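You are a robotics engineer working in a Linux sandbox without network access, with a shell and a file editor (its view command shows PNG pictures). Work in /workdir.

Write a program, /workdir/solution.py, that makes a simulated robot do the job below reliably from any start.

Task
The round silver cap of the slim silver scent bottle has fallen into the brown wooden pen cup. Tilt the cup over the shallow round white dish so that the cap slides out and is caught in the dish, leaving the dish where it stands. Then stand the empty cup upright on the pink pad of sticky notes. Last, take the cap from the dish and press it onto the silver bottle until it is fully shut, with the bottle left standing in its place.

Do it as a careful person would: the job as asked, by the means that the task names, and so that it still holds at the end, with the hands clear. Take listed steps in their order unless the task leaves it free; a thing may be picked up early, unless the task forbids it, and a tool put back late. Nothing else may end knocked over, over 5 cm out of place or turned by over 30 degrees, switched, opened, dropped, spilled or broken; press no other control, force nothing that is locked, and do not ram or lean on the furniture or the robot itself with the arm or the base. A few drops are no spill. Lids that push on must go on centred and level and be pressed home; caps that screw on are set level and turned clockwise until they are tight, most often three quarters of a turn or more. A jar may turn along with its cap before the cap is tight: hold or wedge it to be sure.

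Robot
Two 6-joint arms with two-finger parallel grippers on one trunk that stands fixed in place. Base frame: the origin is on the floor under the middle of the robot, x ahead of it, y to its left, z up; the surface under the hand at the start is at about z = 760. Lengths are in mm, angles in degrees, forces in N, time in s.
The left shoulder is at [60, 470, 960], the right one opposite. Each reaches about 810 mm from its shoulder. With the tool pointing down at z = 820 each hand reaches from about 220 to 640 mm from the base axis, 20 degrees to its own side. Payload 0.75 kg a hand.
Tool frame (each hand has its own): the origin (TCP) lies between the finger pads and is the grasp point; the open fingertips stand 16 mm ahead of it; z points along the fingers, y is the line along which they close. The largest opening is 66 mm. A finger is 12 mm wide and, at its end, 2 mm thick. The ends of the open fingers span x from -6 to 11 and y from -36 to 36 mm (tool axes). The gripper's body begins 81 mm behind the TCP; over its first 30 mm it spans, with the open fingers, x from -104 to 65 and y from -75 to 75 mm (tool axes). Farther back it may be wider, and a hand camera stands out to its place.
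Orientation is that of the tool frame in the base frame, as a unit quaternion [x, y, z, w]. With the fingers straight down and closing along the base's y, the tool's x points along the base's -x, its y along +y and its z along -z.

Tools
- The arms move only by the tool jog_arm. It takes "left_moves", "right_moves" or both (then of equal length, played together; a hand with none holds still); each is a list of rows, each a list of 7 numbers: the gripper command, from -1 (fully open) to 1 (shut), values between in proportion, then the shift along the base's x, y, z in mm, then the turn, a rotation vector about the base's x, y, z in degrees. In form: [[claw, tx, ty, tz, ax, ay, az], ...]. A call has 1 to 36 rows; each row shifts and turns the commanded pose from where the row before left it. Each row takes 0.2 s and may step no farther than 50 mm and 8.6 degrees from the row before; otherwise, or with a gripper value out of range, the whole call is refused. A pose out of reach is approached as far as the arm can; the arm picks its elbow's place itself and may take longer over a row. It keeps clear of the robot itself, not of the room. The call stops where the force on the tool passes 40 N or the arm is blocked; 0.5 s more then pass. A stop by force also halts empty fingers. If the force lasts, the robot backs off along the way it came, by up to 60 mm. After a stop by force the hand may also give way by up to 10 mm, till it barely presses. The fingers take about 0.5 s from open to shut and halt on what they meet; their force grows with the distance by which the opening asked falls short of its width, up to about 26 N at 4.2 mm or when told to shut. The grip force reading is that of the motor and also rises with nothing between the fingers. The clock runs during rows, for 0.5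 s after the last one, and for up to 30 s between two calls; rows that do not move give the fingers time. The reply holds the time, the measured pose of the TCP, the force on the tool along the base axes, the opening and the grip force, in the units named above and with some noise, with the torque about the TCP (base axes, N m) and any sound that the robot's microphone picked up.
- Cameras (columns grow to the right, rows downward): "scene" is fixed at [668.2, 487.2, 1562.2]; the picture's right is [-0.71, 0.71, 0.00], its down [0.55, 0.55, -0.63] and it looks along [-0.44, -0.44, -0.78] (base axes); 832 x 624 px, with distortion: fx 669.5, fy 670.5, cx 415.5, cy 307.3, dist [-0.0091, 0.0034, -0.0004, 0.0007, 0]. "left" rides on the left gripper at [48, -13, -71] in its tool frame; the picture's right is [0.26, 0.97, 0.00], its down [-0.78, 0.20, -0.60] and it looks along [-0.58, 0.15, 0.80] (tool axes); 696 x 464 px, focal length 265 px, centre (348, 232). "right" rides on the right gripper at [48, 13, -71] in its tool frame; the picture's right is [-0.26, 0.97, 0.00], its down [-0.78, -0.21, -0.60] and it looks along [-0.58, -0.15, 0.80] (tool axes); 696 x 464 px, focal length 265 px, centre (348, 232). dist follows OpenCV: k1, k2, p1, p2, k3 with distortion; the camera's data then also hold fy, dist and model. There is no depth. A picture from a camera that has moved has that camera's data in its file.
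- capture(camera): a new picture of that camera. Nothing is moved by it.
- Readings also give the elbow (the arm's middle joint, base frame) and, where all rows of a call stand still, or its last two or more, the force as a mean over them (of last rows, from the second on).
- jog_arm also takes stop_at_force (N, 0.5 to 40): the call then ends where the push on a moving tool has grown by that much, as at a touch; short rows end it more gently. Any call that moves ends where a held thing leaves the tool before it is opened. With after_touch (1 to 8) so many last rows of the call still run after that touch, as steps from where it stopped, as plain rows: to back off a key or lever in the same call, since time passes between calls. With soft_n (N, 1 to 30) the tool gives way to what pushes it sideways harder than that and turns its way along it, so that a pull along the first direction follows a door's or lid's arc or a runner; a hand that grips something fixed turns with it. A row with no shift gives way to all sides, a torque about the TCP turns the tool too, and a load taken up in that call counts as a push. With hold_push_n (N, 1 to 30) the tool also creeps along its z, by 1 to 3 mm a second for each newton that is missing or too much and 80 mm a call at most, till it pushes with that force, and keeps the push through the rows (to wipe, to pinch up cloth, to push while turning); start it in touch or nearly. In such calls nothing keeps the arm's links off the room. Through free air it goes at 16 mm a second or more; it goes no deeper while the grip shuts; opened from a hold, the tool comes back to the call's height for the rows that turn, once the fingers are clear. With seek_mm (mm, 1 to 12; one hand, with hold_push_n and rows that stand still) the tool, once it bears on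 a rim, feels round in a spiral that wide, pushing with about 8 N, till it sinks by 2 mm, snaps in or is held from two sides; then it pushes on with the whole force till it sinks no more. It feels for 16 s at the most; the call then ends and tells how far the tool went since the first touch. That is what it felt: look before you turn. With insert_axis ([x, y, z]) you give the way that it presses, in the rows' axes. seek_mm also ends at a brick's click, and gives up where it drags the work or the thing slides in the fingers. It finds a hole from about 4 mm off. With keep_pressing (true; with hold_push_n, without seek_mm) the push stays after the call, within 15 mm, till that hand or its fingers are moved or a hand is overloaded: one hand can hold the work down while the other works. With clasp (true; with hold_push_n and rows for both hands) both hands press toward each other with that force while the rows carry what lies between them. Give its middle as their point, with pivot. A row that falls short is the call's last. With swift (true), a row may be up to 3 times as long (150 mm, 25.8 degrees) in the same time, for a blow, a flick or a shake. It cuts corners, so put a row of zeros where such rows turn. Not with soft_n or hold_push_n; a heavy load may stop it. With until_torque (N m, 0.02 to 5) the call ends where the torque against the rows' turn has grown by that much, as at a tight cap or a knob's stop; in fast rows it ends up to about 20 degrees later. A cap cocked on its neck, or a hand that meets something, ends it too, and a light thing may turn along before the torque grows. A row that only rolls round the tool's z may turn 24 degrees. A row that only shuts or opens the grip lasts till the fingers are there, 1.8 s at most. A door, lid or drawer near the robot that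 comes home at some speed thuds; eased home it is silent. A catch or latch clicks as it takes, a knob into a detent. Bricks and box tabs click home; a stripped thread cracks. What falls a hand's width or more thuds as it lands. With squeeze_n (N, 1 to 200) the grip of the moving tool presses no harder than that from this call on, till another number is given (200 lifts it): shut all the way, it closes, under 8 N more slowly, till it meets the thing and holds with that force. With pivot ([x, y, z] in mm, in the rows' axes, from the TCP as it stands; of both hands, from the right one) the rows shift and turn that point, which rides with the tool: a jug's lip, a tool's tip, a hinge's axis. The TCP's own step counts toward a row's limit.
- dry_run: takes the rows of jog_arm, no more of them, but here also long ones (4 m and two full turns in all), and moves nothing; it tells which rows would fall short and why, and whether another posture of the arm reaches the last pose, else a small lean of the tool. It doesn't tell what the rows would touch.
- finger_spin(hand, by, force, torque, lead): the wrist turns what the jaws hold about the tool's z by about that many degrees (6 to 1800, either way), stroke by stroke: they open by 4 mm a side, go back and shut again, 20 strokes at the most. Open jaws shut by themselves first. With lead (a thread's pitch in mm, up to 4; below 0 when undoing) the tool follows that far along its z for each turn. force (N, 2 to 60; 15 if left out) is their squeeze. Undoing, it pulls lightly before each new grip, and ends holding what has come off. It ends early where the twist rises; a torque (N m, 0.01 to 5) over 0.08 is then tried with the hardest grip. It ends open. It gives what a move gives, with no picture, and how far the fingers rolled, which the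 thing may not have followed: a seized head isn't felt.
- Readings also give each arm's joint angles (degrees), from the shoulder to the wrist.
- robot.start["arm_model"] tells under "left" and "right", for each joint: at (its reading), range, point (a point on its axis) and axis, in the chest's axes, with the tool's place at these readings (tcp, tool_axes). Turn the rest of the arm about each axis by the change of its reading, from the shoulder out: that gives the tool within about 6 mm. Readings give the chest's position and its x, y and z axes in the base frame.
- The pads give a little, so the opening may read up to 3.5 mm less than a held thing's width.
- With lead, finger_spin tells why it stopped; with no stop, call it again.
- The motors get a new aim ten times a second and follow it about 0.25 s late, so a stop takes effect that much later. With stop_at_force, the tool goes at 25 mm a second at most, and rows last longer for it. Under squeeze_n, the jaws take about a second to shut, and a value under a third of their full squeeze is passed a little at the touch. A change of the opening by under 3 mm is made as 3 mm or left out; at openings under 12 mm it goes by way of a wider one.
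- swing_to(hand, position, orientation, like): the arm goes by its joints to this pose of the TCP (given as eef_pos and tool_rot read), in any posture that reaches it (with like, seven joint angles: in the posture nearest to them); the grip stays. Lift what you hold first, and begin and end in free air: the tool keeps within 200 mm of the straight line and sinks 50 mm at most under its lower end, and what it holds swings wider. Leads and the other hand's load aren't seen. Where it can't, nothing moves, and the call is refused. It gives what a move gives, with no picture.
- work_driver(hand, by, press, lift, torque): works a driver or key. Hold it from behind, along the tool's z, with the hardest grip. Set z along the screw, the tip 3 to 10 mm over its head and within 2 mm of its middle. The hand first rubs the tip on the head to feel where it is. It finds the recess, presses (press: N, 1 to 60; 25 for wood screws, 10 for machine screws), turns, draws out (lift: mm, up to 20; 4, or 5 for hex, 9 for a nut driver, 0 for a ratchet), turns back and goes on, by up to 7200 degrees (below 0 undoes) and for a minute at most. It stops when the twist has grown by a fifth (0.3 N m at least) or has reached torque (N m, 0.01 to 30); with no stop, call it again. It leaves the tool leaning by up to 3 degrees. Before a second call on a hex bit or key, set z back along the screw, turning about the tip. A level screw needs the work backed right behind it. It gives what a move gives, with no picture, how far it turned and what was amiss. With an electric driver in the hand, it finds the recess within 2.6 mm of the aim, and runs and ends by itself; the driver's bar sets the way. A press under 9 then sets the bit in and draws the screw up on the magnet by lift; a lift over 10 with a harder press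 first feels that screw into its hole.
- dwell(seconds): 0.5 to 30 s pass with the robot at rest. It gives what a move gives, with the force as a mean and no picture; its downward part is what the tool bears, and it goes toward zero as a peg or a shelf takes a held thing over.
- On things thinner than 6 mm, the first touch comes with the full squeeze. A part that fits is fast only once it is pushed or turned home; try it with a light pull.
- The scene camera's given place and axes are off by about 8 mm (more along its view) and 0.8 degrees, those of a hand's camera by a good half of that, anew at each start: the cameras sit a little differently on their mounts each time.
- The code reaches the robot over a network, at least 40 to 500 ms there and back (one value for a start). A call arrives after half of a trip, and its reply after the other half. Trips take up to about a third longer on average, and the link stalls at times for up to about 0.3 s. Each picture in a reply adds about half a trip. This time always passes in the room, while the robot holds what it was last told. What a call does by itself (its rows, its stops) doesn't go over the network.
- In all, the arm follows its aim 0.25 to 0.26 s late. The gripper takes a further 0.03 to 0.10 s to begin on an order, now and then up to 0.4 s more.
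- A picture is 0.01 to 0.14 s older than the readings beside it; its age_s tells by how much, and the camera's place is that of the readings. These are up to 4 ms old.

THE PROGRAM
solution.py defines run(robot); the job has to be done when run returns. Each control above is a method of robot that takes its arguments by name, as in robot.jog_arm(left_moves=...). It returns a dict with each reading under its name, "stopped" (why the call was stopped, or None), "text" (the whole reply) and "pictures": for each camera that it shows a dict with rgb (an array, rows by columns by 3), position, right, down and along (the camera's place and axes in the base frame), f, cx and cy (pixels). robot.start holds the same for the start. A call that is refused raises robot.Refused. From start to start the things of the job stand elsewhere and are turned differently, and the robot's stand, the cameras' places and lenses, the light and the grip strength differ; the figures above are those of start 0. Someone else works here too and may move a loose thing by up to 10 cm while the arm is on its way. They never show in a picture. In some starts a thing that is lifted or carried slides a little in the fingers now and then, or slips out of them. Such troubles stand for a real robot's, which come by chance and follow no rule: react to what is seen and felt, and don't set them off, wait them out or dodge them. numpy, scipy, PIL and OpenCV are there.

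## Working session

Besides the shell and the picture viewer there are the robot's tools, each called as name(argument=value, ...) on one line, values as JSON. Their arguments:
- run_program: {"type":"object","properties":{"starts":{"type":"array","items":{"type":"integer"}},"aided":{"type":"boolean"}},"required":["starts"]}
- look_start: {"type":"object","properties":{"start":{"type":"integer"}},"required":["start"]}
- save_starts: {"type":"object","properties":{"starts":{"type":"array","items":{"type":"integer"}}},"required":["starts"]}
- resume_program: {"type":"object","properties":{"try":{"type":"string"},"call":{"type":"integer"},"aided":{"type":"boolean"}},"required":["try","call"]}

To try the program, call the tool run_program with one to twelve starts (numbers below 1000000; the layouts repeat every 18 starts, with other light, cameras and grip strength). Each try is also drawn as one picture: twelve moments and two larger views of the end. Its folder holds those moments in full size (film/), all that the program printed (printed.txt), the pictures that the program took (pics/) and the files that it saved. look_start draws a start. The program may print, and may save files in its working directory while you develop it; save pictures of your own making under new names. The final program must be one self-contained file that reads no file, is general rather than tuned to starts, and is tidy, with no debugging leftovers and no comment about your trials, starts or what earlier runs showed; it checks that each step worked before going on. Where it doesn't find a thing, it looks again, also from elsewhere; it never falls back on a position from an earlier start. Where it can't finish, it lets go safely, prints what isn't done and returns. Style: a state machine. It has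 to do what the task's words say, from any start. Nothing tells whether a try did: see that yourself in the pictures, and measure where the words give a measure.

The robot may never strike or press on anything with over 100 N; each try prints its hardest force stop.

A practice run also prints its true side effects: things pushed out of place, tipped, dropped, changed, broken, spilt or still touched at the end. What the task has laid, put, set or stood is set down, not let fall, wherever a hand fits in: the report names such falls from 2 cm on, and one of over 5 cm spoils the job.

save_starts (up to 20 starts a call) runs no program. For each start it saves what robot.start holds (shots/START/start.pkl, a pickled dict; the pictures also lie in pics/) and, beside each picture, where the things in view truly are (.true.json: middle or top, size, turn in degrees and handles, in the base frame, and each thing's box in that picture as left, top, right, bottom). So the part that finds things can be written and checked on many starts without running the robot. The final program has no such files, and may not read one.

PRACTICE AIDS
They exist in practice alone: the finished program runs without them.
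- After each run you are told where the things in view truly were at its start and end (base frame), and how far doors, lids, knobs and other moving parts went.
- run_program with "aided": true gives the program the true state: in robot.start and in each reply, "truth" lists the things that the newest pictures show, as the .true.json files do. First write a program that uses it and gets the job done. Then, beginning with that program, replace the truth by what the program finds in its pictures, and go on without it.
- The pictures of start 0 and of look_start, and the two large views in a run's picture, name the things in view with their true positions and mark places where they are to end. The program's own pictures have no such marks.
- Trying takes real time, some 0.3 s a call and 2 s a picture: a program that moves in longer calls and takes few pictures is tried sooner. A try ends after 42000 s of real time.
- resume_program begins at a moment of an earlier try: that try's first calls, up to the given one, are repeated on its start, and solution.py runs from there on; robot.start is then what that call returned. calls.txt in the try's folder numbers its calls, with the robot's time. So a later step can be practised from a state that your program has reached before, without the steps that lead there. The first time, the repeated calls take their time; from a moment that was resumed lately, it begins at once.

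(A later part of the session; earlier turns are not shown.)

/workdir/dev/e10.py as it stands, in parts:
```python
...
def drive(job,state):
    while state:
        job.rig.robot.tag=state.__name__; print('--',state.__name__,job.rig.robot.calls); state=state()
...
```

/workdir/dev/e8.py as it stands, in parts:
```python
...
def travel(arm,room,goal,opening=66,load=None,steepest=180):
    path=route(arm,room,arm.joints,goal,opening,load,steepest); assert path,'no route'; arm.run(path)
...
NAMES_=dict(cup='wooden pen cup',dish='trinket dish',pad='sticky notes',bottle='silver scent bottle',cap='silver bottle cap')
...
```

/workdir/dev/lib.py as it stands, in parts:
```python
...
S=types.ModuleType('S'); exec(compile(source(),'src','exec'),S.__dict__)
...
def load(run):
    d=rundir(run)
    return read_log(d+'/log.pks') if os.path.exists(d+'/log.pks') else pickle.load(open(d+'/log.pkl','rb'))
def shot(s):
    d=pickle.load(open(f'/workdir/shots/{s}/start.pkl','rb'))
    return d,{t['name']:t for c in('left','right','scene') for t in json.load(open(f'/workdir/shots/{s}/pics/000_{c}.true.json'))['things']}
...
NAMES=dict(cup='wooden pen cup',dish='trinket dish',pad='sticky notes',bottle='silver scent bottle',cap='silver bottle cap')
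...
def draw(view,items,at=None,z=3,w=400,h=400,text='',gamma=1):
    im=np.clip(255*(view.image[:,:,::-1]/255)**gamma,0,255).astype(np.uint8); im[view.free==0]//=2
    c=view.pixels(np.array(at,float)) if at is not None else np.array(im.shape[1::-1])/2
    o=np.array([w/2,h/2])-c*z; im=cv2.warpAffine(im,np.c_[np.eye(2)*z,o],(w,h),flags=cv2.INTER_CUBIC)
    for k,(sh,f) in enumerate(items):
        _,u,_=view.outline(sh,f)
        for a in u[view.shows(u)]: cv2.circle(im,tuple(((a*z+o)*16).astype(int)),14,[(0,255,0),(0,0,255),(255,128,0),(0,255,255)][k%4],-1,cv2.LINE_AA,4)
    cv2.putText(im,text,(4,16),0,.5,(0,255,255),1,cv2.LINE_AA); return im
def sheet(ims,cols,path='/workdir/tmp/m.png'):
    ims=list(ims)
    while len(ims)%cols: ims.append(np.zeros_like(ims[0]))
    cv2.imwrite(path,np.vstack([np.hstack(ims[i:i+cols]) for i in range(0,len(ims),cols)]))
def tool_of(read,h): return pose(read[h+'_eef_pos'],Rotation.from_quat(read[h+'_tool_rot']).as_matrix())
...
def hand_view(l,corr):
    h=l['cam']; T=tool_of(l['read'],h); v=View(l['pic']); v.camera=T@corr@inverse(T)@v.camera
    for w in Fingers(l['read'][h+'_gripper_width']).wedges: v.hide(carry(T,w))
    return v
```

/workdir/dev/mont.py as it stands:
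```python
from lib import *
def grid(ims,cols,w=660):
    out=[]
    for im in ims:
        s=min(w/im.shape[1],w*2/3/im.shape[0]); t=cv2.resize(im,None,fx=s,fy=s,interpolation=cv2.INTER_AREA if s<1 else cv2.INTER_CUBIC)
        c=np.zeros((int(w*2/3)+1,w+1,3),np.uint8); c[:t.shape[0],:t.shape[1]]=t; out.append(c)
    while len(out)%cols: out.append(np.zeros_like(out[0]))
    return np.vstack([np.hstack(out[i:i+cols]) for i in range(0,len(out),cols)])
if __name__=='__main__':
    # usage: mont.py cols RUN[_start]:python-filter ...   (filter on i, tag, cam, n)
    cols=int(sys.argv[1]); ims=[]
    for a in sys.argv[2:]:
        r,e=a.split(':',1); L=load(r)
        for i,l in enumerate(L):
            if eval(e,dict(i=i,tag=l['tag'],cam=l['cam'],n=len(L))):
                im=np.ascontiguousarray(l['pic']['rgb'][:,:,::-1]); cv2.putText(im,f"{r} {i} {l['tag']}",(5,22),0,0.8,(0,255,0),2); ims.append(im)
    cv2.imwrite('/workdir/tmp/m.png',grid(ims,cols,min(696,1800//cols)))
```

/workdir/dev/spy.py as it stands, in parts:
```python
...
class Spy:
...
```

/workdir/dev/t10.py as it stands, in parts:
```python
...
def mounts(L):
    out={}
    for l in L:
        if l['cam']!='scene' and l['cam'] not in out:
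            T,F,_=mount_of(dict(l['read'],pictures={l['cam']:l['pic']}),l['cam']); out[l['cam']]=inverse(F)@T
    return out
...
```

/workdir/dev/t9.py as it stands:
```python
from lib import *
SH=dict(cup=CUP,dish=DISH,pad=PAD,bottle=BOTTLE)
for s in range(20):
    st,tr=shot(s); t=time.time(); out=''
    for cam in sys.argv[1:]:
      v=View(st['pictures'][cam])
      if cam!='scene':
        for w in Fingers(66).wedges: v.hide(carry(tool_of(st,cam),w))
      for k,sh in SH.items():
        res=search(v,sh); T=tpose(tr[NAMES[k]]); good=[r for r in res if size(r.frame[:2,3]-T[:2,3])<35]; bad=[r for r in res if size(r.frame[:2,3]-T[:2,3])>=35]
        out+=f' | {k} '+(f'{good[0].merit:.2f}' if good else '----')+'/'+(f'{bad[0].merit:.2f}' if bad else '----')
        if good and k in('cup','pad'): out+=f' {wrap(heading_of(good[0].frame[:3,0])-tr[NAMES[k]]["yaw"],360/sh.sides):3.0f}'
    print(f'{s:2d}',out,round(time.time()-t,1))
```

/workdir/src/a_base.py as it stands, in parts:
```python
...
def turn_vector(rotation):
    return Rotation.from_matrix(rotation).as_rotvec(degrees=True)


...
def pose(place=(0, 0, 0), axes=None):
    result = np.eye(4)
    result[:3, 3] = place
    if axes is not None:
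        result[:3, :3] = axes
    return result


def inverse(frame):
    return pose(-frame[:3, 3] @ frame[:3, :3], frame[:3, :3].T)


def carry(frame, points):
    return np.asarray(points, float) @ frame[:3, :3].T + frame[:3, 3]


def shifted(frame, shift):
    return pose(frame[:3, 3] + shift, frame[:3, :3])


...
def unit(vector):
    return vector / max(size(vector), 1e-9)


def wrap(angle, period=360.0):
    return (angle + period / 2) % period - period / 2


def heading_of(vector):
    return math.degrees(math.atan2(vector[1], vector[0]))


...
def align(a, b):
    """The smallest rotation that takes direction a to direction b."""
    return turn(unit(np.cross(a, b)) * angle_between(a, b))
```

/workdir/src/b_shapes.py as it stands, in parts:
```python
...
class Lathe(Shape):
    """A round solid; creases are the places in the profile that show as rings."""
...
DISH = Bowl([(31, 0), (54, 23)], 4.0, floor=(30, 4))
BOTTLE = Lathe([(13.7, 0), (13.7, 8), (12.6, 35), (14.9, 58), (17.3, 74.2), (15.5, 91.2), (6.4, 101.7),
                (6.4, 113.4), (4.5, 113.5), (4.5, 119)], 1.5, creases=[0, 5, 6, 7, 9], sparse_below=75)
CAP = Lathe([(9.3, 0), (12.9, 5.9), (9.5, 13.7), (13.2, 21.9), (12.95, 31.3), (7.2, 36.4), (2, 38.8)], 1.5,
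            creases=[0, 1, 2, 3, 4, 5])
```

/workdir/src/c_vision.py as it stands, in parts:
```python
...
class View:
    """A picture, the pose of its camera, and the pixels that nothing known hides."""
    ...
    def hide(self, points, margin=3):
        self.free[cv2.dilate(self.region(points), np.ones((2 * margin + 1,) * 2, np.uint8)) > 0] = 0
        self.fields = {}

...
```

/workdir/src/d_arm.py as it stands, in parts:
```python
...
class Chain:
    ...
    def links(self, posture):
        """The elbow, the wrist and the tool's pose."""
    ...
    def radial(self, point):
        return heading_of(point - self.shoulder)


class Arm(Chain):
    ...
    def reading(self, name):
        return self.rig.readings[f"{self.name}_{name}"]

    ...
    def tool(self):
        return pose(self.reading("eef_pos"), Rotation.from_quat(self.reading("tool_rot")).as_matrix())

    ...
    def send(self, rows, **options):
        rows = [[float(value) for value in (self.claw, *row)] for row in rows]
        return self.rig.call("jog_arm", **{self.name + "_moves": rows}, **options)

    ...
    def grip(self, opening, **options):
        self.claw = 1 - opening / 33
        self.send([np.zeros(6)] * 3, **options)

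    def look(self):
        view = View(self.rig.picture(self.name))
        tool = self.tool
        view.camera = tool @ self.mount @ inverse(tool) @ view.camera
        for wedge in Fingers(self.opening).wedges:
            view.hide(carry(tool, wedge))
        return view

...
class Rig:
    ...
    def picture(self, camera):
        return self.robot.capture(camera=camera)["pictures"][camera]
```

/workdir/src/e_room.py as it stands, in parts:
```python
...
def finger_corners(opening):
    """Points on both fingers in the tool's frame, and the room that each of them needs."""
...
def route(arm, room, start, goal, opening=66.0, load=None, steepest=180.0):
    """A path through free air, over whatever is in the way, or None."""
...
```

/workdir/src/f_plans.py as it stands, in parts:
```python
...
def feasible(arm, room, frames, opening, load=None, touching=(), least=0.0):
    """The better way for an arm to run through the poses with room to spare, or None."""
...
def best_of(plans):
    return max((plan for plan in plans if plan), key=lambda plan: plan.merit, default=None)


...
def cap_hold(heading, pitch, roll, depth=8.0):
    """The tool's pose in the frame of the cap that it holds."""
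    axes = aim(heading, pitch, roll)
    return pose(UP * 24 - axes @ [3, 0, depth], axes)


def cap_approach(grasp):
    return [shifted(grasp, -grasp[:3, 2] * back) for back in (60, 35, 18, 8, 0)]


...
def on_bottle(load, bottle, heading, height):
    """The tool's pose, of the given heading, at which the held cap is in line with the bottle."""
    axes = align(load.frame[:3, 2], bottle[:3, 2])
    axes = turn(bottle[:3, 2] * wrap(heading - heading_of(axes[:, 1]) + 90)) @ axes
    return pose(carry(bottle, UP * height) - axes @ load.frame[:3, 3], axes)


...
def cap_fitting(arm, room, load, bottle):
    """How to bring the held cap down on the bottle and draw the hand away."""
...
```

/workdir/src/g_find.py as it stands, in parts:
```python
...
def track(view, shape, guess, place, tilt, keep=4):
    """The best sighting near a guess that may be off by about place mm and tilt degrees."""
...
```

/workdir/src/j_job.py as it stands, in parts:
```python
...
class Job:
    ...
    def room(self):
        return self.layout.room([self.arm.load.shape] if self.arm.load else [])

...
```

View /workdir/start0/pics/000_scene.png

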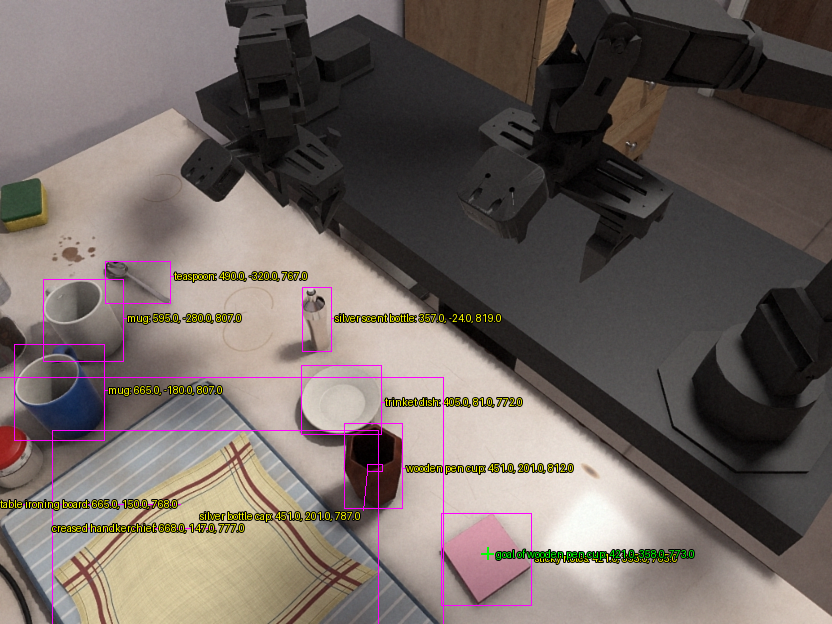

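```bash
cd /workdir && python3 - <<'E'
import re
s=open('src/b_shapes.py').read()
a=s.index('BOTTLE = Lathe'); b=s.index('CAP = Lathe')
s=s[:a]+'''BOTTLE = Lathe([(14.2, 0), (12.3, 8), (12.4, 22), (13.1, 38), (15.3, 58), (17.25, 73.2), (15.4, 90), (6.6, 99.8),
                (6.2, 112.1), (3.9, 112.2), (3.9, 118)], 1.5, creases=[0, 5, 6, 7, 8, 10], sparse_below=74)
'''+s[b:]
open('src/b_shapes.py','w').write(s)
E
cat runs/016_start6/dbg.txt | cut -c1-260; cat dev/e8.py | head -30; python3 dev/mont.py 4 "16:tag in('fit_cap',) and i%2==0"
```

```text
-- resumed 0
mount 1.2747454384716337 [-5.73  0.02  5.91]
mount 1.3268759574091984 [-1.63  1.55  3.88]
-- find_cap 4
6 cap 0.76 0.87 [418.71  37.09 780.79] [-0.01 -1.   -0.01] 1.1780051759155867 | cap [420.0, 38.0, 780.0] t90
-- reach_cap 6
6 plan left (0, 0) 42 [ 51.06  55.84  51.63  -0.62  72.55 -39.22] [ 60.63  53.02  81.82  -0.   -44.84  -0.  ] | 
-- take_cap 8
9 cap 0.55 1.0 [418.04  34.28 781.74] [-0.02 -1.    0.02] | cap [420.0, 38.0, 780.0] t90
12 cap 0.72 1.0 [417.85  35.29 783.53] [-0.02 -1.    0.03] | cap [420.0, 38.0, 780.0] t90
14 cap 0.84 1.0 [417.97  35.94 783.37] [-0.02 -1.    0.03] | cap [420.0, 38.0, 780.0] t90
17 cap 0.83 1.0 [418.36  35.91 782.85] [-0.02 -1.    0.03] | cap [420.0, 38.0, 780.0] t90
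21 cap at | cap [420.0, 38.0, 780.0] t90
22 grip 23.3 23.1 | 
24 load 0.83 0.74 (array([ 0.79,  0.27, -0.93]), array([-4.66, -0.26,  0.02])) 23.3 | cap [421.0, 38.0, 808.0] t91
-- reach_bottle 24
-- fit_cap 27
heading -60.630639542566655 [ 56.56  45.81 103.3   -4.7  -58.45   2.57]
28 bottle 0.63 0.62 0.43 base [-34.21  86.88  67.12] mid [-34.23  85.61  67.08] true [-24.  74.  74.] lean 3.8 F [-5.5, 10.6, 8.3] | cap [380.0, -61.0, 853.0] t5 bottle [404.0, -135.0, 819.0] t0
32 bottle 0.63 0.21 0.22 base [ -8.04  33.77 133.65] mid [ -7.73  33.55 133.65] true [  8.  25. 138.] lean 1.2 F [11.0, -15.4, -10.2] | cap [412.0, -110.0, 917.0] t2 bottle [404.0, -135.0, 819.0] t0
35 bottle 0.65 0.48 0.27 base [  0.18   2.88 131.75] mid [  0.18   3.15 131.75] true [ 12.  -9. 137.] lean 0.8 F [-9.1, 16.9, 6.7] | cap [416.0, -144.0, 916.0] t0 bottle [404.0, -135.0, 819.0] t0
45 bottle 0.63 0.37 0.39 base [ -6.26   5.46 125.14] mid [ -6.13   4.62 125.12] true [ 10. -12. 129.] lean 2.6 F [0.4, 1.4, -7.1] | cap [414.0, -147.0, 908.0] t5 bottle [404.0, -135.0, 819.0] t0
49 bottle 0.68 0.35 0.41 base [ -0.75   1.64 122.82] mid [ -0.77   1.29 122.82] true [ 12. -13. 128.] lean 1.0 F [-3.2, 7.4, 4.2] | cap [416.0, -148.0, 907.0] t1 bottle [404.0, -135.0, 819.0] t0
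51 bottle 0.64 0.42 0.42 base [ -0.34   2.53 122.5 ] mid [  0.5    1.82 122.47] true [ 11. -12. 128.] lean 3.3 F [-8.3, 15.0, 7.3] | cap [415.0, -147.0, 907.0] t5 bottle [404.0, -135.0, 819.0] t0
53 bottle 0.4 0.36 0.45 base [  2.3   -1.25 116.96] mid [  2.99  -1.02 116.95] true [ 11. -14. 123.] lean 2.2 F [-9.4, 15.4, 8.2] | cap [415.0, -149.0, 902.0] t1 bottle [404.0, -135.0, 819.0] t0
55 bottle 0.37 0.31 0.47 base [  1.95  -1.53 115.76] mid [  2.    -1.42 115.76] true [ 10. -14. 121.] lean 0.4 F [-9.0, 15.2, 8.1] | cap [414.0, -149.0, 900.0] t1 bottle [404.0, -135.0, 819.0] t0
57 bottle 0.45 0.27 0.52 base [  1.65  -1.52 113.89] mid [  1.37  -2.22 113.87] true [  9. -14. 118.] lean 2.3 F [0.5, -2.2, 3.1] | cap [413.0, -149.0, 897.0] t2 bottle [404.0, -135.0, 819.0] t0
59 bottle 0.42 0.26 0.54 base [  2.06  -2.26 112.59] mid [  2.13  -3.02 112.57] true [ 10. -14. 118.] lean 2.3 F [2.1, -2.6, 5.4] | cap [414.0, -149.0, 897.0] t1 bottle [404.0, -135.0, 819.0] t0
61 bottle 0.39 0.27 0.52 base [  1.39  -1.5  114.48] mid [  1.03  -1.56 114.47] true [ 10. -13. 118.] lean 1.1 F [-7.6, 13.0, 10.9] | cap [414.0, -148.0, 897.0] t2 bottle [404.0, -135.0, 819.0] t0
63 bottle 0.38 0.29 0.55 base [  1.65  -3.78 113.3 ] mid [  1.95  -4.01 113.3 ] true [ 10. -12. 118.] lean 1.1 F [-2.7, 6.7, 11.7] | cap [414.0, -147.0, 897.0] t3 bottle [404.0, -135.0, 819.0] t0
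65 bottle 0.12 0.41 0.27 base [-1.53 -0.65 84.46] mid [-2.16 -0.43 84.45] true [  9. -17.  93.] lean 2.0 F [-8.5, 13.5, 10.6] | cap [407.0, -144.0, 873.0] t46 bottle [398.0, -127.0, 820.0] t10
67 bottle 0.08 0.43 0.28 base [ 1.75  2.9  88.43] mid [ 1.34  2.57 88.42] true [ 10. -16.  95.] lean 1.6 F [9.2, -17.3, -13.7] | cap [410.0, -142.0, 875.0] t49 bottle [400.0, -126.0, 820.0] t10
import sys; sys.path.insert(0,'/workdir/dev')
from lib import *
PARK=np.array([0,-35,120,0,80,0.])
TILTS=[50,70,90,100,110,116,122,128,134]
def travel(arm,room,goal,opening=66,load=None,steepest=180):
    path=route(arm,room,arm.joints,goal,opening,load,steepest); assert path,'no route'; arm.run(path)
def tell(robot,*ks):
    return ' '.join(f"{k} {robot.truth[NAMES_[k]]['centre']} t{robot.truth[NAMES_[k]].get('tilt')}" for k in ks if NAMES_[k] in robot.truth)
NAMES_=dict(cup='wooden pen cup',dish='trinket dish',pad='sticky notes',bottle='silver scent bottle',cap='silver bottle cap')
def run(robot):
    so=sys.stdout; sys.stdout=open('dbg.txt','w',buffering=1)
    try: go(Spy(robot))
    finally: sys.stdout=so
def go(robot):
    rig=Rig(robot); lay=Layout(rig)
    for arm in rig.arms: print('mount',round(arm.calibrate(robot.start['pictures'][arm.name]),2),arm.mount[:3,3]); arm.run(blend(arm.joints,PARK,4))
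    v=lay.scene()
    for sh in(CUP,DISH,PAD,BOTTLE):
        if not lay.find(v,sh): print('NOT FOUND',S.NAMES[sh]); lay.places[sh]=tpose(robot.truth[NAMES_[S.NAMES[sh]]])
    for attempt in range(3):
        rest=lay.room([CUP]); plans=[]
        for arm in rig.arms:
            g=best_of(cup_grasps(arm,lay.room(),lay[CUP]))
            if g:
                load=Load(CUP,inverse(g.end)@lay[CUP]); p=cup_pour(arm,rest,load,lay[DISH],TILTS); d=cup_stand(arm,rest,load,lay[PAD])
                if p and d: g.merit+=p.merit+d.merit; plans.append(g)
        g=best_of(plans); arm=g.arm; rel=inverse(g.end)@lay[CUP]
        travel(arm,lay.room(),g.path[0]); robot.tag='standoff'
        mv=lay.recheck(lay.scene(),[CUP,DISH,PAD,BOTTLE]); print('moved',[S.NAMES[m] for m in mv])
        if not mv: break
```

View /workdir/tmp/m.png

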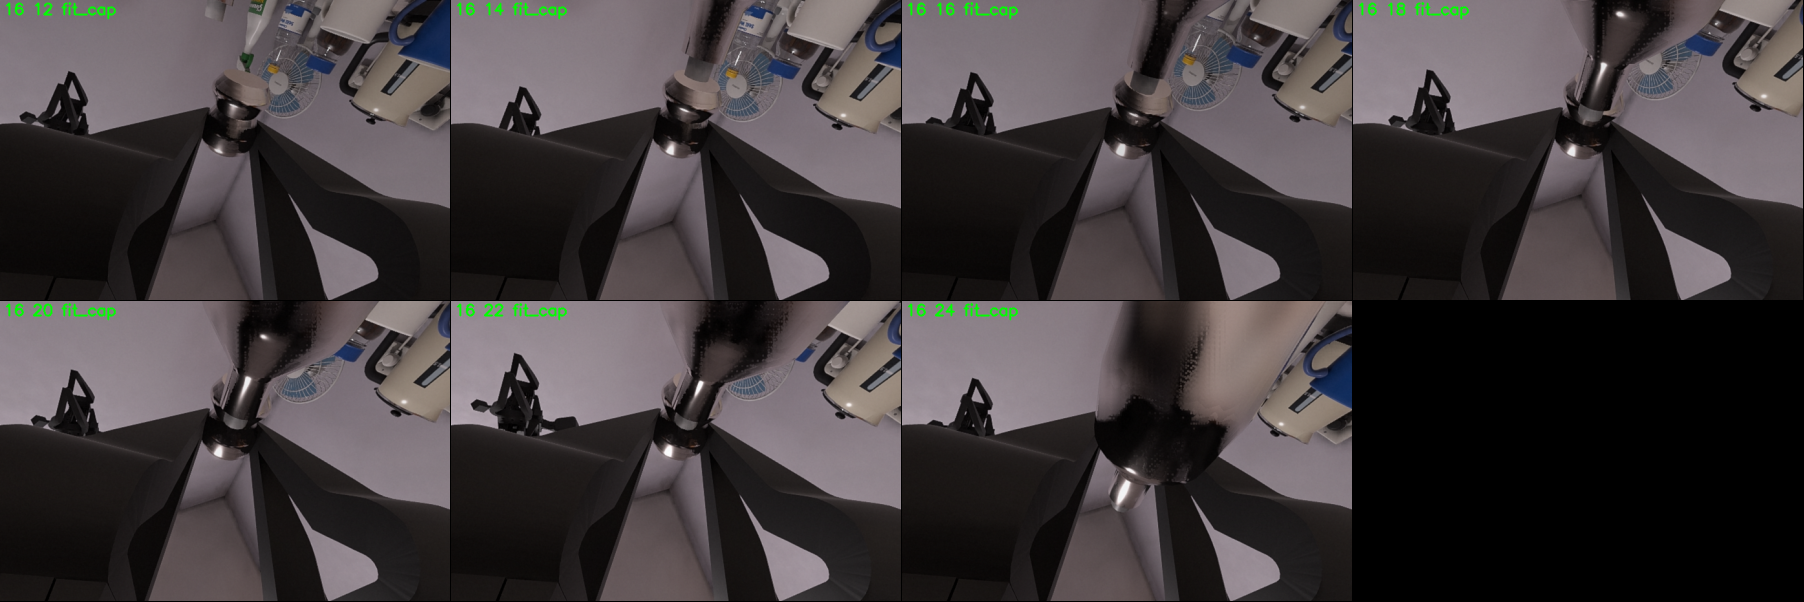

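```bash
cd /workdir && cat > dev/t17.py <<'E'
from lib import *
for s in range(18):
    st,tr=shot(s); v=View(st['pictures']['scene'])
    print(s,*[f"{k} {np.array(tr[NAMES[k]]['centre'][:2]).astype(int)}" for k in('cup','dish','pad','bottle')],v.eye.round())
E
cd dev && python3 t17.py; python3 t9.py scene; cat ../solution.py | head -5; ls ../runs/016_start6; tail -5 ../runs/016_start6/printed.txt
```

```text
0 cup [451 201] dish [405  81] pad [421 358] bottle [357 -24] [ 668.  487. 1562.]
1 cup [376 305] dish [344 154] pad [368 562] bottle [363 -66] [ 604.  648. 1664.]
2 cup [422 152] dish [495  41] pad [561 240] bottle [ 429 -139] [ 814.  582. 1852.]
3 cup [423 146] dish [466  -8] pad [443 295] bottle [ 471 -178] [ 779.  278. 1579.]
4 cup [456  66] dish [384 -84] pad [361 178] bottle [ 524 -176] [ 431.  440. 1576.]
5 cup [479  24] dish [ 406 -117] pad [458 144] bottle [ 514 -184] [ 850.  443. 1812.]
6 cup [398 193] dish [425  26] pad [454 423] bottle [ 404 -135] [ 726.  928. 1754.]
7 cup [330 295] dish [375 143] pad [361 501] bottle [456 -53] [ 488.  883. 1440.]
8 cup [608 241] dish [498  70] pad [496 363] bottle [436 -60] [ 772.  474. 1618.]
9 cup [355 146] dish [361 -25] pad [424 334] bottle [ 476 -137] [ 798.  214. 1569.]
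10 cup [403 294] dish [530 246] pad [445 408] bottle [510  53] [ 994. -350. 1599.]
11 cup [415  67] dish [ 431 -117] pad [544  11] bottle [ 429 -221] [ 546.  437. 1491.]
12 cup [433 176] dish [447  10] pad [460 312] bottle [ 464 -138] [ 909. -250. 1394.]
13 cup [418 260] dish [347  86] pad [411 409] bottle [457 -38] [ 811.  415. 1539.]
14 cup [487 248] dish [471  95] pad [380 324] bottle [ 424 -116] [ 767.  388. 1551.]
15 cup [443 166] dish [468   6] pad [396 339] bottle [404 -95] [ 713. -365. 1450.]
16 cup [341 176] dish [355  47] pad [302 380] bottle [ 420 -135] [ 871. -249. 1342.]
17 cup [397 133] dish [472  -9] pad [457 238] bottle [ 420 -122] [ 343.  539. 1527.]
 0  | cup 1.11/----  -1 | dish 0.98/0.32 | pad 0.91/----  -0 | bottle 0.74/0.35 2.3
 1  | cup 1.13/0.25   0 | dish 0.86/0.45 | pad 0.88/----  -1 | bottle 0.70/0.34 2.4
 2  | cup 1.21/----   1 | dish 0.99/0.33 | pad 1.07/----   1 | bottle 0.73/0.36 2.3
 3  | cup 1.12/0.34  -0 | dish 1.02/0.36 | pad 1.10/----  -0 | bottle 0.63/0.36 2.8
 4  | cup 1.18/----  -1 | dish 0.93/0.34 | pad 1.15/----  -0 | bottle 0.56/0.35 2.3
 5  | cup 1.19/0.34   1 | dish 0.98/0.38 | pad 1.14/----  -1 | bottle 0.59/0.34 2.2
 6  | cup 1.26/----  -1 | dish 0.95/0.32 | pad 0.95/----  -1 | bottle 0.69/0.33 2.0
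 7  | cup 1.26/0.27  -0 | dish 0.88/0.34 | pad 0.99/----  -0 | bottle 0.72/0.34 2.1
 8  | cup 1.16/----  -2 | dish 0.89/0.31 | pad 0.94/----  -1 | bottle 0.72/0.37 2.5
 9  | cup 1.21/----  -0 | dish 0.97/0.41 | pad 1.18/----   0 | bottle 0.64/0.32 2.4
10  | cup 1.20/0.29  -2 | dish 0.80/0.40 | pad 0.87/----  -2 | bottle 0.70/0.37 2.1
11  | cup 1.16/----   0 | dish 0.90/0.33 | pad 1.04/0.28   1 | bottle 0.72/0.34 2.2
12  | cup 1.26/0.30  -0 | dish 0.99/0.30 | pad 1.06/----  -0 | bottle 0.90/0.38 2.4
13  | cup 1.17/----   2 | dish 0.84/0.59 | pad 1.27/0.34   1 | bottle 0.63/0.37 2.4
14  | cup 1.14/----   1 | dish 0.93/0.25 | pad 1.05/0.36  -1 | bottle 0.66/0.38 2.3
15  | cup 1.26/0.24  -1 | dish 0.96/0.45 | pad 1.15/----  -0 | bottle 0.77/0.43 2.4
16  | cup 1.19/----  -1 | dish 0.95/0.58 | pad 1.04/----  -1 | bottle 0.87/0.37 2.0
17  | cup 1.19/0.34   1 | dish 0.85/0.36 | pad 1.17/----  -0 | bottle 0.38/0.35 2.1
18  | cup 1.18/0.35  -0 | dish 0.96/0.37 | pad 1.03/----  -0 | bottle 0.68/0.35 2.4
19  | cup 1.11/0.14  -0 | dish 0.95/0.37 | pad 1.14/----  -1 | bottle 0.59/0.48 1.9
import sys; sys.path.insert(0,'/workdir/dev')
from lib import *
from e8 import tell,NAMES_
def run(robot):
    r=Spy(robot); s=S.Job(r); s.not_found=lambda sh:0; s.survey()
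calls.txt
dbg.txt
film
film.png
log.pks
pics
printed.txt
solution.py
```

```bash
cd /workdir/dev && cat > t18.py <<'E'
from lib import *
from t10 import mounts
ims=[]
for r in sys.argv[1:]:
    L=load(r); M=mounts(L); T={}
    for i,l in enumerate(L):
        T.update({t['name']:t for t in l['truth'] or []})
        if l['tag']!='fit_cap' or l['cam']=='scene': continue
        v=hand_view(l,M[l['cam']]); tool=tool_of(l['read'],l['cam'])
        hold=inverse(cap_hold(0,0,0)); c=track(v,CAP,tool@hold,3,4)
        tr=np.array(T[NAMES['cap']]['centre'])-T[NAMES['bottle']]['centre']+[0,0,59]
        B=pose(carry(c.frame,UP*19)-tr,align(UP,c.frame[:3,2]))
        v2=hand_view(l,M[l['cam']]); v2.hide(carry(c.frame,CAP.hull),2)
        b=track(v2,BOTTLE,B,6,3)
        est=carry(c.frame,UP*19)-carry(b.frame,UP*110)+UP*110
        print(r,i,round(c.fit,2),round(b.fit,2),round(b.share,2),est,tr,est-tr,(inverse(tool)@c.frame)[:3,3],turn_vector(align(UP,b.frame[:3,2])))
        if len(ims)<10: ims.append(draw(v,[(CAP,c.frame),(BOTTLE,b.frame)],v.eye+v.ray(np.array([400,150.]))*90,1.2,360,400,str(i)))
sheet(ims,5)
E
python3 t18.py 16
```

```text
16 11 0.63 0.61 0.45 [-32.39  78.87  87.56] [-24.  74.  93.] [-8.39  4.87 -5.44] [27.67  0.25  7.8 ] [1.78 3.85 0.  ]
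16 12 0.61 0.47 0.16 [ -3.09  25.73 152.49] [  8.  25. 157.] [-11.09   0.73  -4.51] [27.96 -0.11  6.62] [-0.05  5.09  0.  ]
16 13 0.65 0.52 0.29 [ 11.83 -15.42 149.84] [ 12.  -9. 156.] [-0.17 -6.42 -6.16] [27.86 -0.26  7.59] [-2.35 -0.07  0.  ]
16 14 0.58 0.25 0.28 [ 10.78 -19.16 153.95] [ 10. -12. 148.] [ 0.78 -7.16  5.95] [23.9   1.   12.08] [-1.38  0.32  0.  ]
16 15 0.5 0.12 0.32 [ 17.91 -23.53 147.83] [ 12. -13. 147.] [  5.91 -10.53   0.83] [24.76  0.35  9.95] [-5.22 -4.87  0.  ]
16 16 0.46 0.14 0.37 [  7.6  -19.15 147.26] [ 11. -12. 147.] [-3.4  -7.15  0.26] [25.41 -0.38  7.17] [-2.71  0.39  0.  ]
16 17 0.31 0.15 0.39 [ 19.31 -38.21 138.1 ] [ 11. -14. 142.] [  8.31 -24.21  -3.9 ] [25.72 -0.64  8.43] [-10.18  -1.18   0.  ]
16 18 0.29 0.11 0.38 [ 17.94 -34.16 139.27] [ 10. -14. 140.] [  7.94 -20.16  -0.73] [25.44 -0.42  7.64] [-9.74 -2.62  0.  ]
16 19 0.16 0.05 0.47 [ 20.95 -34.84 140.28] [  9. -14. 137.] [ 11.95 -20.84   3.28] [26.81  0.21  7.92] [-10.31  -5.46   0.  ]
16 20 0.21 0.22 0.48 [ 17.59 -30.09 137.77] [ 10. -14. 137.] [  7.59 -16.09   0.77] [25.06 -0.12  9.65] [-8.43 -2.46  0.  ]
16 21 0.26 0.03 0.54 [ 13.59 -27.43 137.79] [ 10. -13. 137.] [  3.59 -14.43   0.79] [25.25 -0.4   7.87] [-7.79 -0.44  0.  ]
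16 22 0.23 0.45 0.19 [ 18.77 -41.86 135.76] [ 10. -12. 137.] [  8.77 -29.86  -1.24] [26.15  0.02  7.75] [-14.93   0.59   0.  ]
16 23 0.1 0.27 0.74 [ 21.49 -37.91 113.54] [  9. -17. 112.] [ 12.49 -20.91   1.54] [27.69 -1.75 11.53] [-9.37 -4.49  0.  ]
16 24 0.14 0.29 0.43 [ 11.55 -22.1  119.06] [ 10. -16. 114.] [ 1.55 -6.1   5.06] [21.67  1.22  6.09] [-7.79 -2.13  0.  ]
```

View /workdir/tmp/m.png

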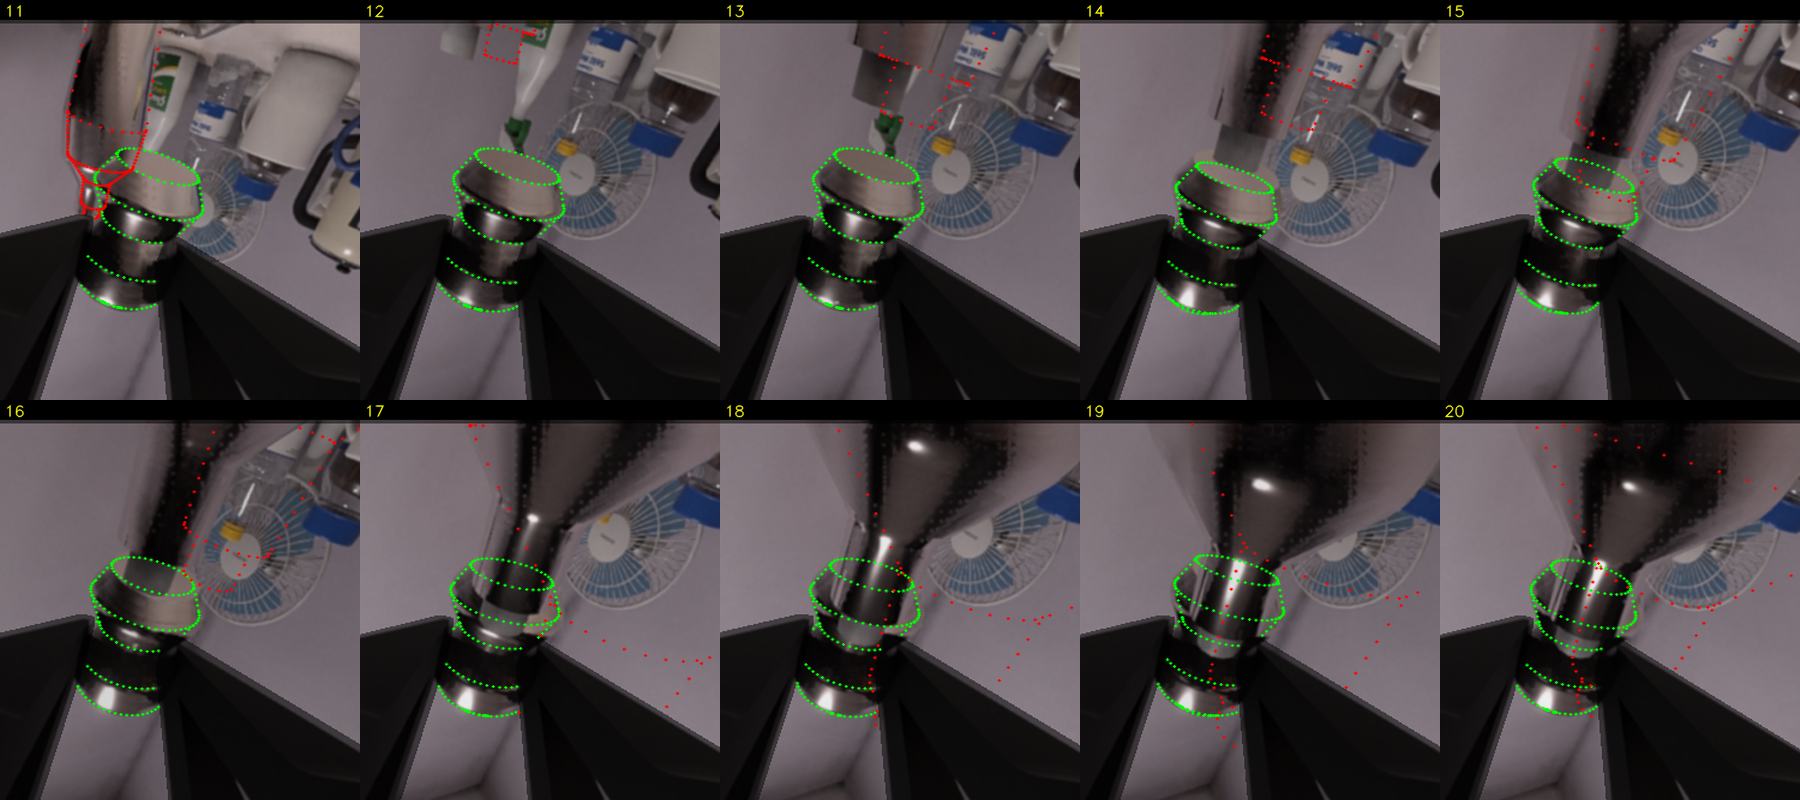

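```bash
cd /workdir && cat >> src/f_plans.py <<'E'


def arm_points(arm, posture):
    """Points on the hand and along the forearm."""
    elbow, wrist, tool = arm.links(posture)
    return np.vstack([carry(tool, np.vstack([arm.body, finger_corners(66)[0]])), np.linspace(wrist, elbow, 8)])


def watch_post(arm, room, bottle, fitting):
    """A pose from which the free hand's camera sees the bottle from the side of the other hand."""
    other = np.vstack([arm_points(fitting.arm, posture) for posture in (fitting.path[0], fitting.path[-1])])
    moves = []
    for swing, pitch, distance in itertools.product(range(-45, 46, 15), (40, 48, 56), (165, 195, 235)):
        heading = arm.radial(bottle[:3, 3]) + swing
        axes = aim(heading, pitch)
        sight = axes @ unit(np.array([-0.5, -0.15 * arm.sign, 0.85]))
        eye = carry(bottle, UP * BOTTLE.height) - sight * distance
        move = feasible(arm, room, [pose(eye - axes @ [48, 13 * arm.sign, -71], axes)], 66, least=5)
        apart = abs(wrap(heading_of(sight) - fitting.heading))
        if move and 60 < apart < 130:
            gap = np.linalg.norm(arm_points(arm, move.path[0])[::2, None] - other[::2], axis=2).min()
            if gap > 50:
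                move.merit += 0.1 * min(gap, 80) - 0.12 * distance - 0.2 * abs(apart - 95)
                move.info = swing, pitch, distance, round(apart), round(gap)
                moves.append(move)
    return best_of(moves)
E
cat > dev/e13.py <<'E'
import sys; sys.path.insert(0,'/workdir/dev')
from lib import *
from e8 import tell,NAMES_
from e10 import drive
import e11,traceback
S.CAP_HOLDS={(0,0):12,(12,0):6,(25,0):0,(40,0):0,(55,0):3}
class Dev(e11.Dev):
    def reach_bottle(s):
        s.plan=cap_fitting(s.arm,s.room(),s.arm.load,s.layout[BOTTLE]); a=s.arm
        s.obs=[x for x in s.rig.arms if x is not a][0]; w=watch_post(s.obs,s.room(),s.layout[BOTTLE],s.plan); print('post',w.info,w.path[0])
        s.obs.run(route(s.obs,s.room(),s.obs.joints,w.path[0])); s.rig.robot.tag='empty'; s.obs.look()
        s.travel(s.plan.path[0]); return s.fit_cap
    def rel(s,tag):
        r=s.rig.robot; r.tag=tag; s.arm.look(); s.obs.look(); T=r.truth; c,b=T[NAMES_['cap']],T[NAMES_['bottle']]
        d=np.array(c['centre'])-b['centre']+[0,0,59-19]
        print(r.calls,tag,d,'tilt',c['tilt'],b['tilt'],b['centre'],c['foot_top_z'],'F',s.arm.reading('force'),'z',round(s.arm.tool[2,3],1),s.arm.opening); return d
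    def go(s,tag,aim_,within=None):
        a=s.arm; d=s.rel(tag); a.move(pose(a.tool[:3,3]+aim_-d,s.axes),5,within=within)
    def fit_cap(s):
        a=s.arm; B=s.layout[BOTTLE]; print('heading',s.plan.heading,a.joints); s.rel('beside')
        over=on_bottle(a.load,B,s.plan.heading,150); a.move(over,10,within=2); s.axes=over[:3,:3]
        for h in(135,128,124): s.go(f'h{h}',[0,0,h],1)
        s.rel('over')
        for off in OFFS:
            s.go('side',[*off,123],.8); s.go('side',[*off,122],.8); s.rel(f'side{off}'); top=a.tool
            for dz in(4,8,12,16):
                a.move(shifted(top,-UP*dz),4); s.rel(f'down{dz}')
            if off!=OFFS[-1]: a.move(top,4); s.rel('up')
        for F in(5,10,15,20,25,30):
            a.send([np.zeros(6)]*8,hold_push_n=F,insert_axis=[0,0,-1]); print(s.rig.readings['text'][:300]); s.rel(f'press{F}')
        a.grip(40); s.rel('open'); a.move(cap_approach(a.tool)[0],8); s.rel('away'); s.rig.picture('scene')
OFFS=[(0,0)]
def run(robot):
    so=sys.stdout; sys.stdout=open('dbg.txt','w',buffering=1)
    try:
        job=Dev(Spy(robot)); job.out=so; drive(job,job.resumed)
    except Exception: traceback.print_exc(file=sys.stdout); print(traceback.format_exc()[-200:],file=so)
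    finally: sys.stdout=so
E
cp dev/e13.py solution.py
```

```text
(no output)
```

resume_program(try="014_start2", call=71, aided=true)

```text
start 2: the program ran to its end; ended at 165 s after 29 calls; force stops 0; side effects: chrome scent/cap tipped; chrome scent/cap is still touched; picture: runs/018_start2/film.png
truly, at the start (base frame, mm): wooden pen cup middle [422.0, 152.0, 812.0], turned -168.0 degrees; trinket dish middle [495.0, 41.0, 772.0], turned -1.0 degrees; sticky notes middle [561.0, 240.0, 765.0], turned 5.0 degrees; silver scent bottle middle [429.0, -139.0, 819.0], turned -4.0 degrees; silver bottle cap middle [422.0, 152.0, 787.0], turned -168.0 degrees
truly, at the end (base frame, mm): wooden pen cup middle [563.0, 238.0, 822.0], turned -132.0 degrees; trinket dish middle [495.0, 41.0, 772.0], turned -1.0 degrees; sticky notes middle [561.0, 240.0, 765.0], turned 5.0 degrees; silver scent bottle middle [429.0, -139.0, 819.0], turned -4.0 degrees; silver bottle cap middle [485.0, 43.0, 808.0], turned -16.0 degrees; table ironing board middle [765.0, 50.0, 768.0], turned -90.0 degrees; creased handkerchief middle [768.0, 47.0, 777.0], its own corners [[626.0, 185.0, 778.0], [628.0, -74.0, 780.0], [893.0, -80.0, 777.0], [891.0, 179.0, 781.0]], 100% lying open; mobile phone middle [625.0, 375.0, 765.0], turned 76.0 degrees; mug middle [765.0, -280.0, 807.0], turned -125.0 degrees
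truly, parts that move: dial turns from 0 (shut) to 355 (open) degrees: 0 at the start, 0 to 0 on the way, 0 at the end
ach_bottle
    s.travel(s.plan.path[0]); return s.fit_cap
    ~~~~~~~~^^^^^^^^^^^^^^^^
  File "src", line 1232, in travel
  File "src", line 609, in run
S.Setback: the right arm fell short of its aim
```

```bash
cd /workdir && cat runs/018*/dbg.txt | cut -c1-250
```

```text
-- resumed 0
mount 1.1442079250113204 [ 3.99 -1.72 -5.77]
mount 1.3152709114809866 [-5.3  -1.36  4.74]
-- find_cap 4
6 cap 0.72 0.99 [481.91  38.85 780.86] [-0.3  -0.95 -0.  ] 0.8935508621805184 | cap [483.0, 42.0, 780.0] t90
-- reach_cap 6
6 plan right (25, 0) 35 [ 49.13  55.81  55.8    4.39  42.15 152.18] [ 34.04  18.27 130.38 -30.53 -36.32  16.96] | 
-- take_cap 9
10 cap 0.42 1.0 [481.02  41.6  780.63] [-0.29 -0.96  0.02] | cap [483.0, 42.0, 780.0] t90
13 cap 0.45 1.0 [480.56  41.81 781.17] [-0.3  -0.95  0.07] | cap [483.0, 42.0, 780.0] t90
15 cap 0.48 1.0 [481.13  42.32 780.79] [-0.29 -0.95  0.04] | cap [483.0, 42.0, 780.0] t90
21 cap 0.53 1.0 [481.    42.57 780.43] [-0.3  -0.95  0.03] | cap [483.0, 42.0, 780.0] t90
23 cap at | cap [483.0, 42.0, 780.0] t90
24 grip 23.8 21.0 | 
26 load 0.57 0.76 (array([0.54, 0.35, 1.32]), array([ 0.93, -0.35,  1.27])) 23.8 | cap [485.0, 42.0, 806.0] t89
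-- reach_bottle 26
post (0, 56, 235, 103, 79) [61.84 26.83 80.36 -2.4  38.86  4.1 ]
Traceback (most recent call last):
  File "solution.py", line 36, in run
    job=Dev(Spy(robot)); job.out=so; drive(job,job.resumed)
                                     ~~~~~^^^^^^^^^^^^^^^^^
  File "/workdir/dev/e10.py", line 27, in drive
    job.rig.robot.tag=state.__name__; print('--',state.__name__,job.rig.robot.calls); state=state()
                                                                                            ~~~~~^^
  File "solution.py", line 12, in reach_bottle
    s.travel(s.plan.path[0]); return s.fit_cap
    ~~~~~~~~^^^^^^^^^^^^^^^^
  File "src", line 1232, in travel
  File "src", line 609, in run
S.Setback: the right arm fell short of its aim
```

```bash
cd /workdir && tail -8 runs/018*/calls.txt | cut -c1-400; cd dev && python3 - <<'E'
from lib import *
L=load(18)
for l in L[-3:]: print(l['tag'],l['cam'],l['call'],l['read']['right_joint angles'],l['read']['left_joint angles'])
E
```

```text
93 153.9 s jog_arm
94 154.1 s capture
95 155.6 s jog_arm
96 157.5 s jog_arm
97 157.6 s capture
98 163.6 s jog_arm
99 163.8 s capture
100 164.8 s jog_arm
at right 23 [49.7, 57.6, 0.0, 51.9, 2.5, 45.6, 154.0] [2.1, -34.8, 0.0, 118.5, -0.5, 80.2, 1.6]
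at right 26 [49.7, 56.2, 0.0, 49.2, 2.1, 50.6, 154.6] [2.1, -34.8, 0.0, 118.5, -0.5, 80.2, 1.6]
empty left 28 [49.7, 56.2, 0.0, 49.2, 2.1, 50.6, 154.6] [61.7, 27.6, 0.0, 81.0, -2.8, 39.0, 4.6]
```

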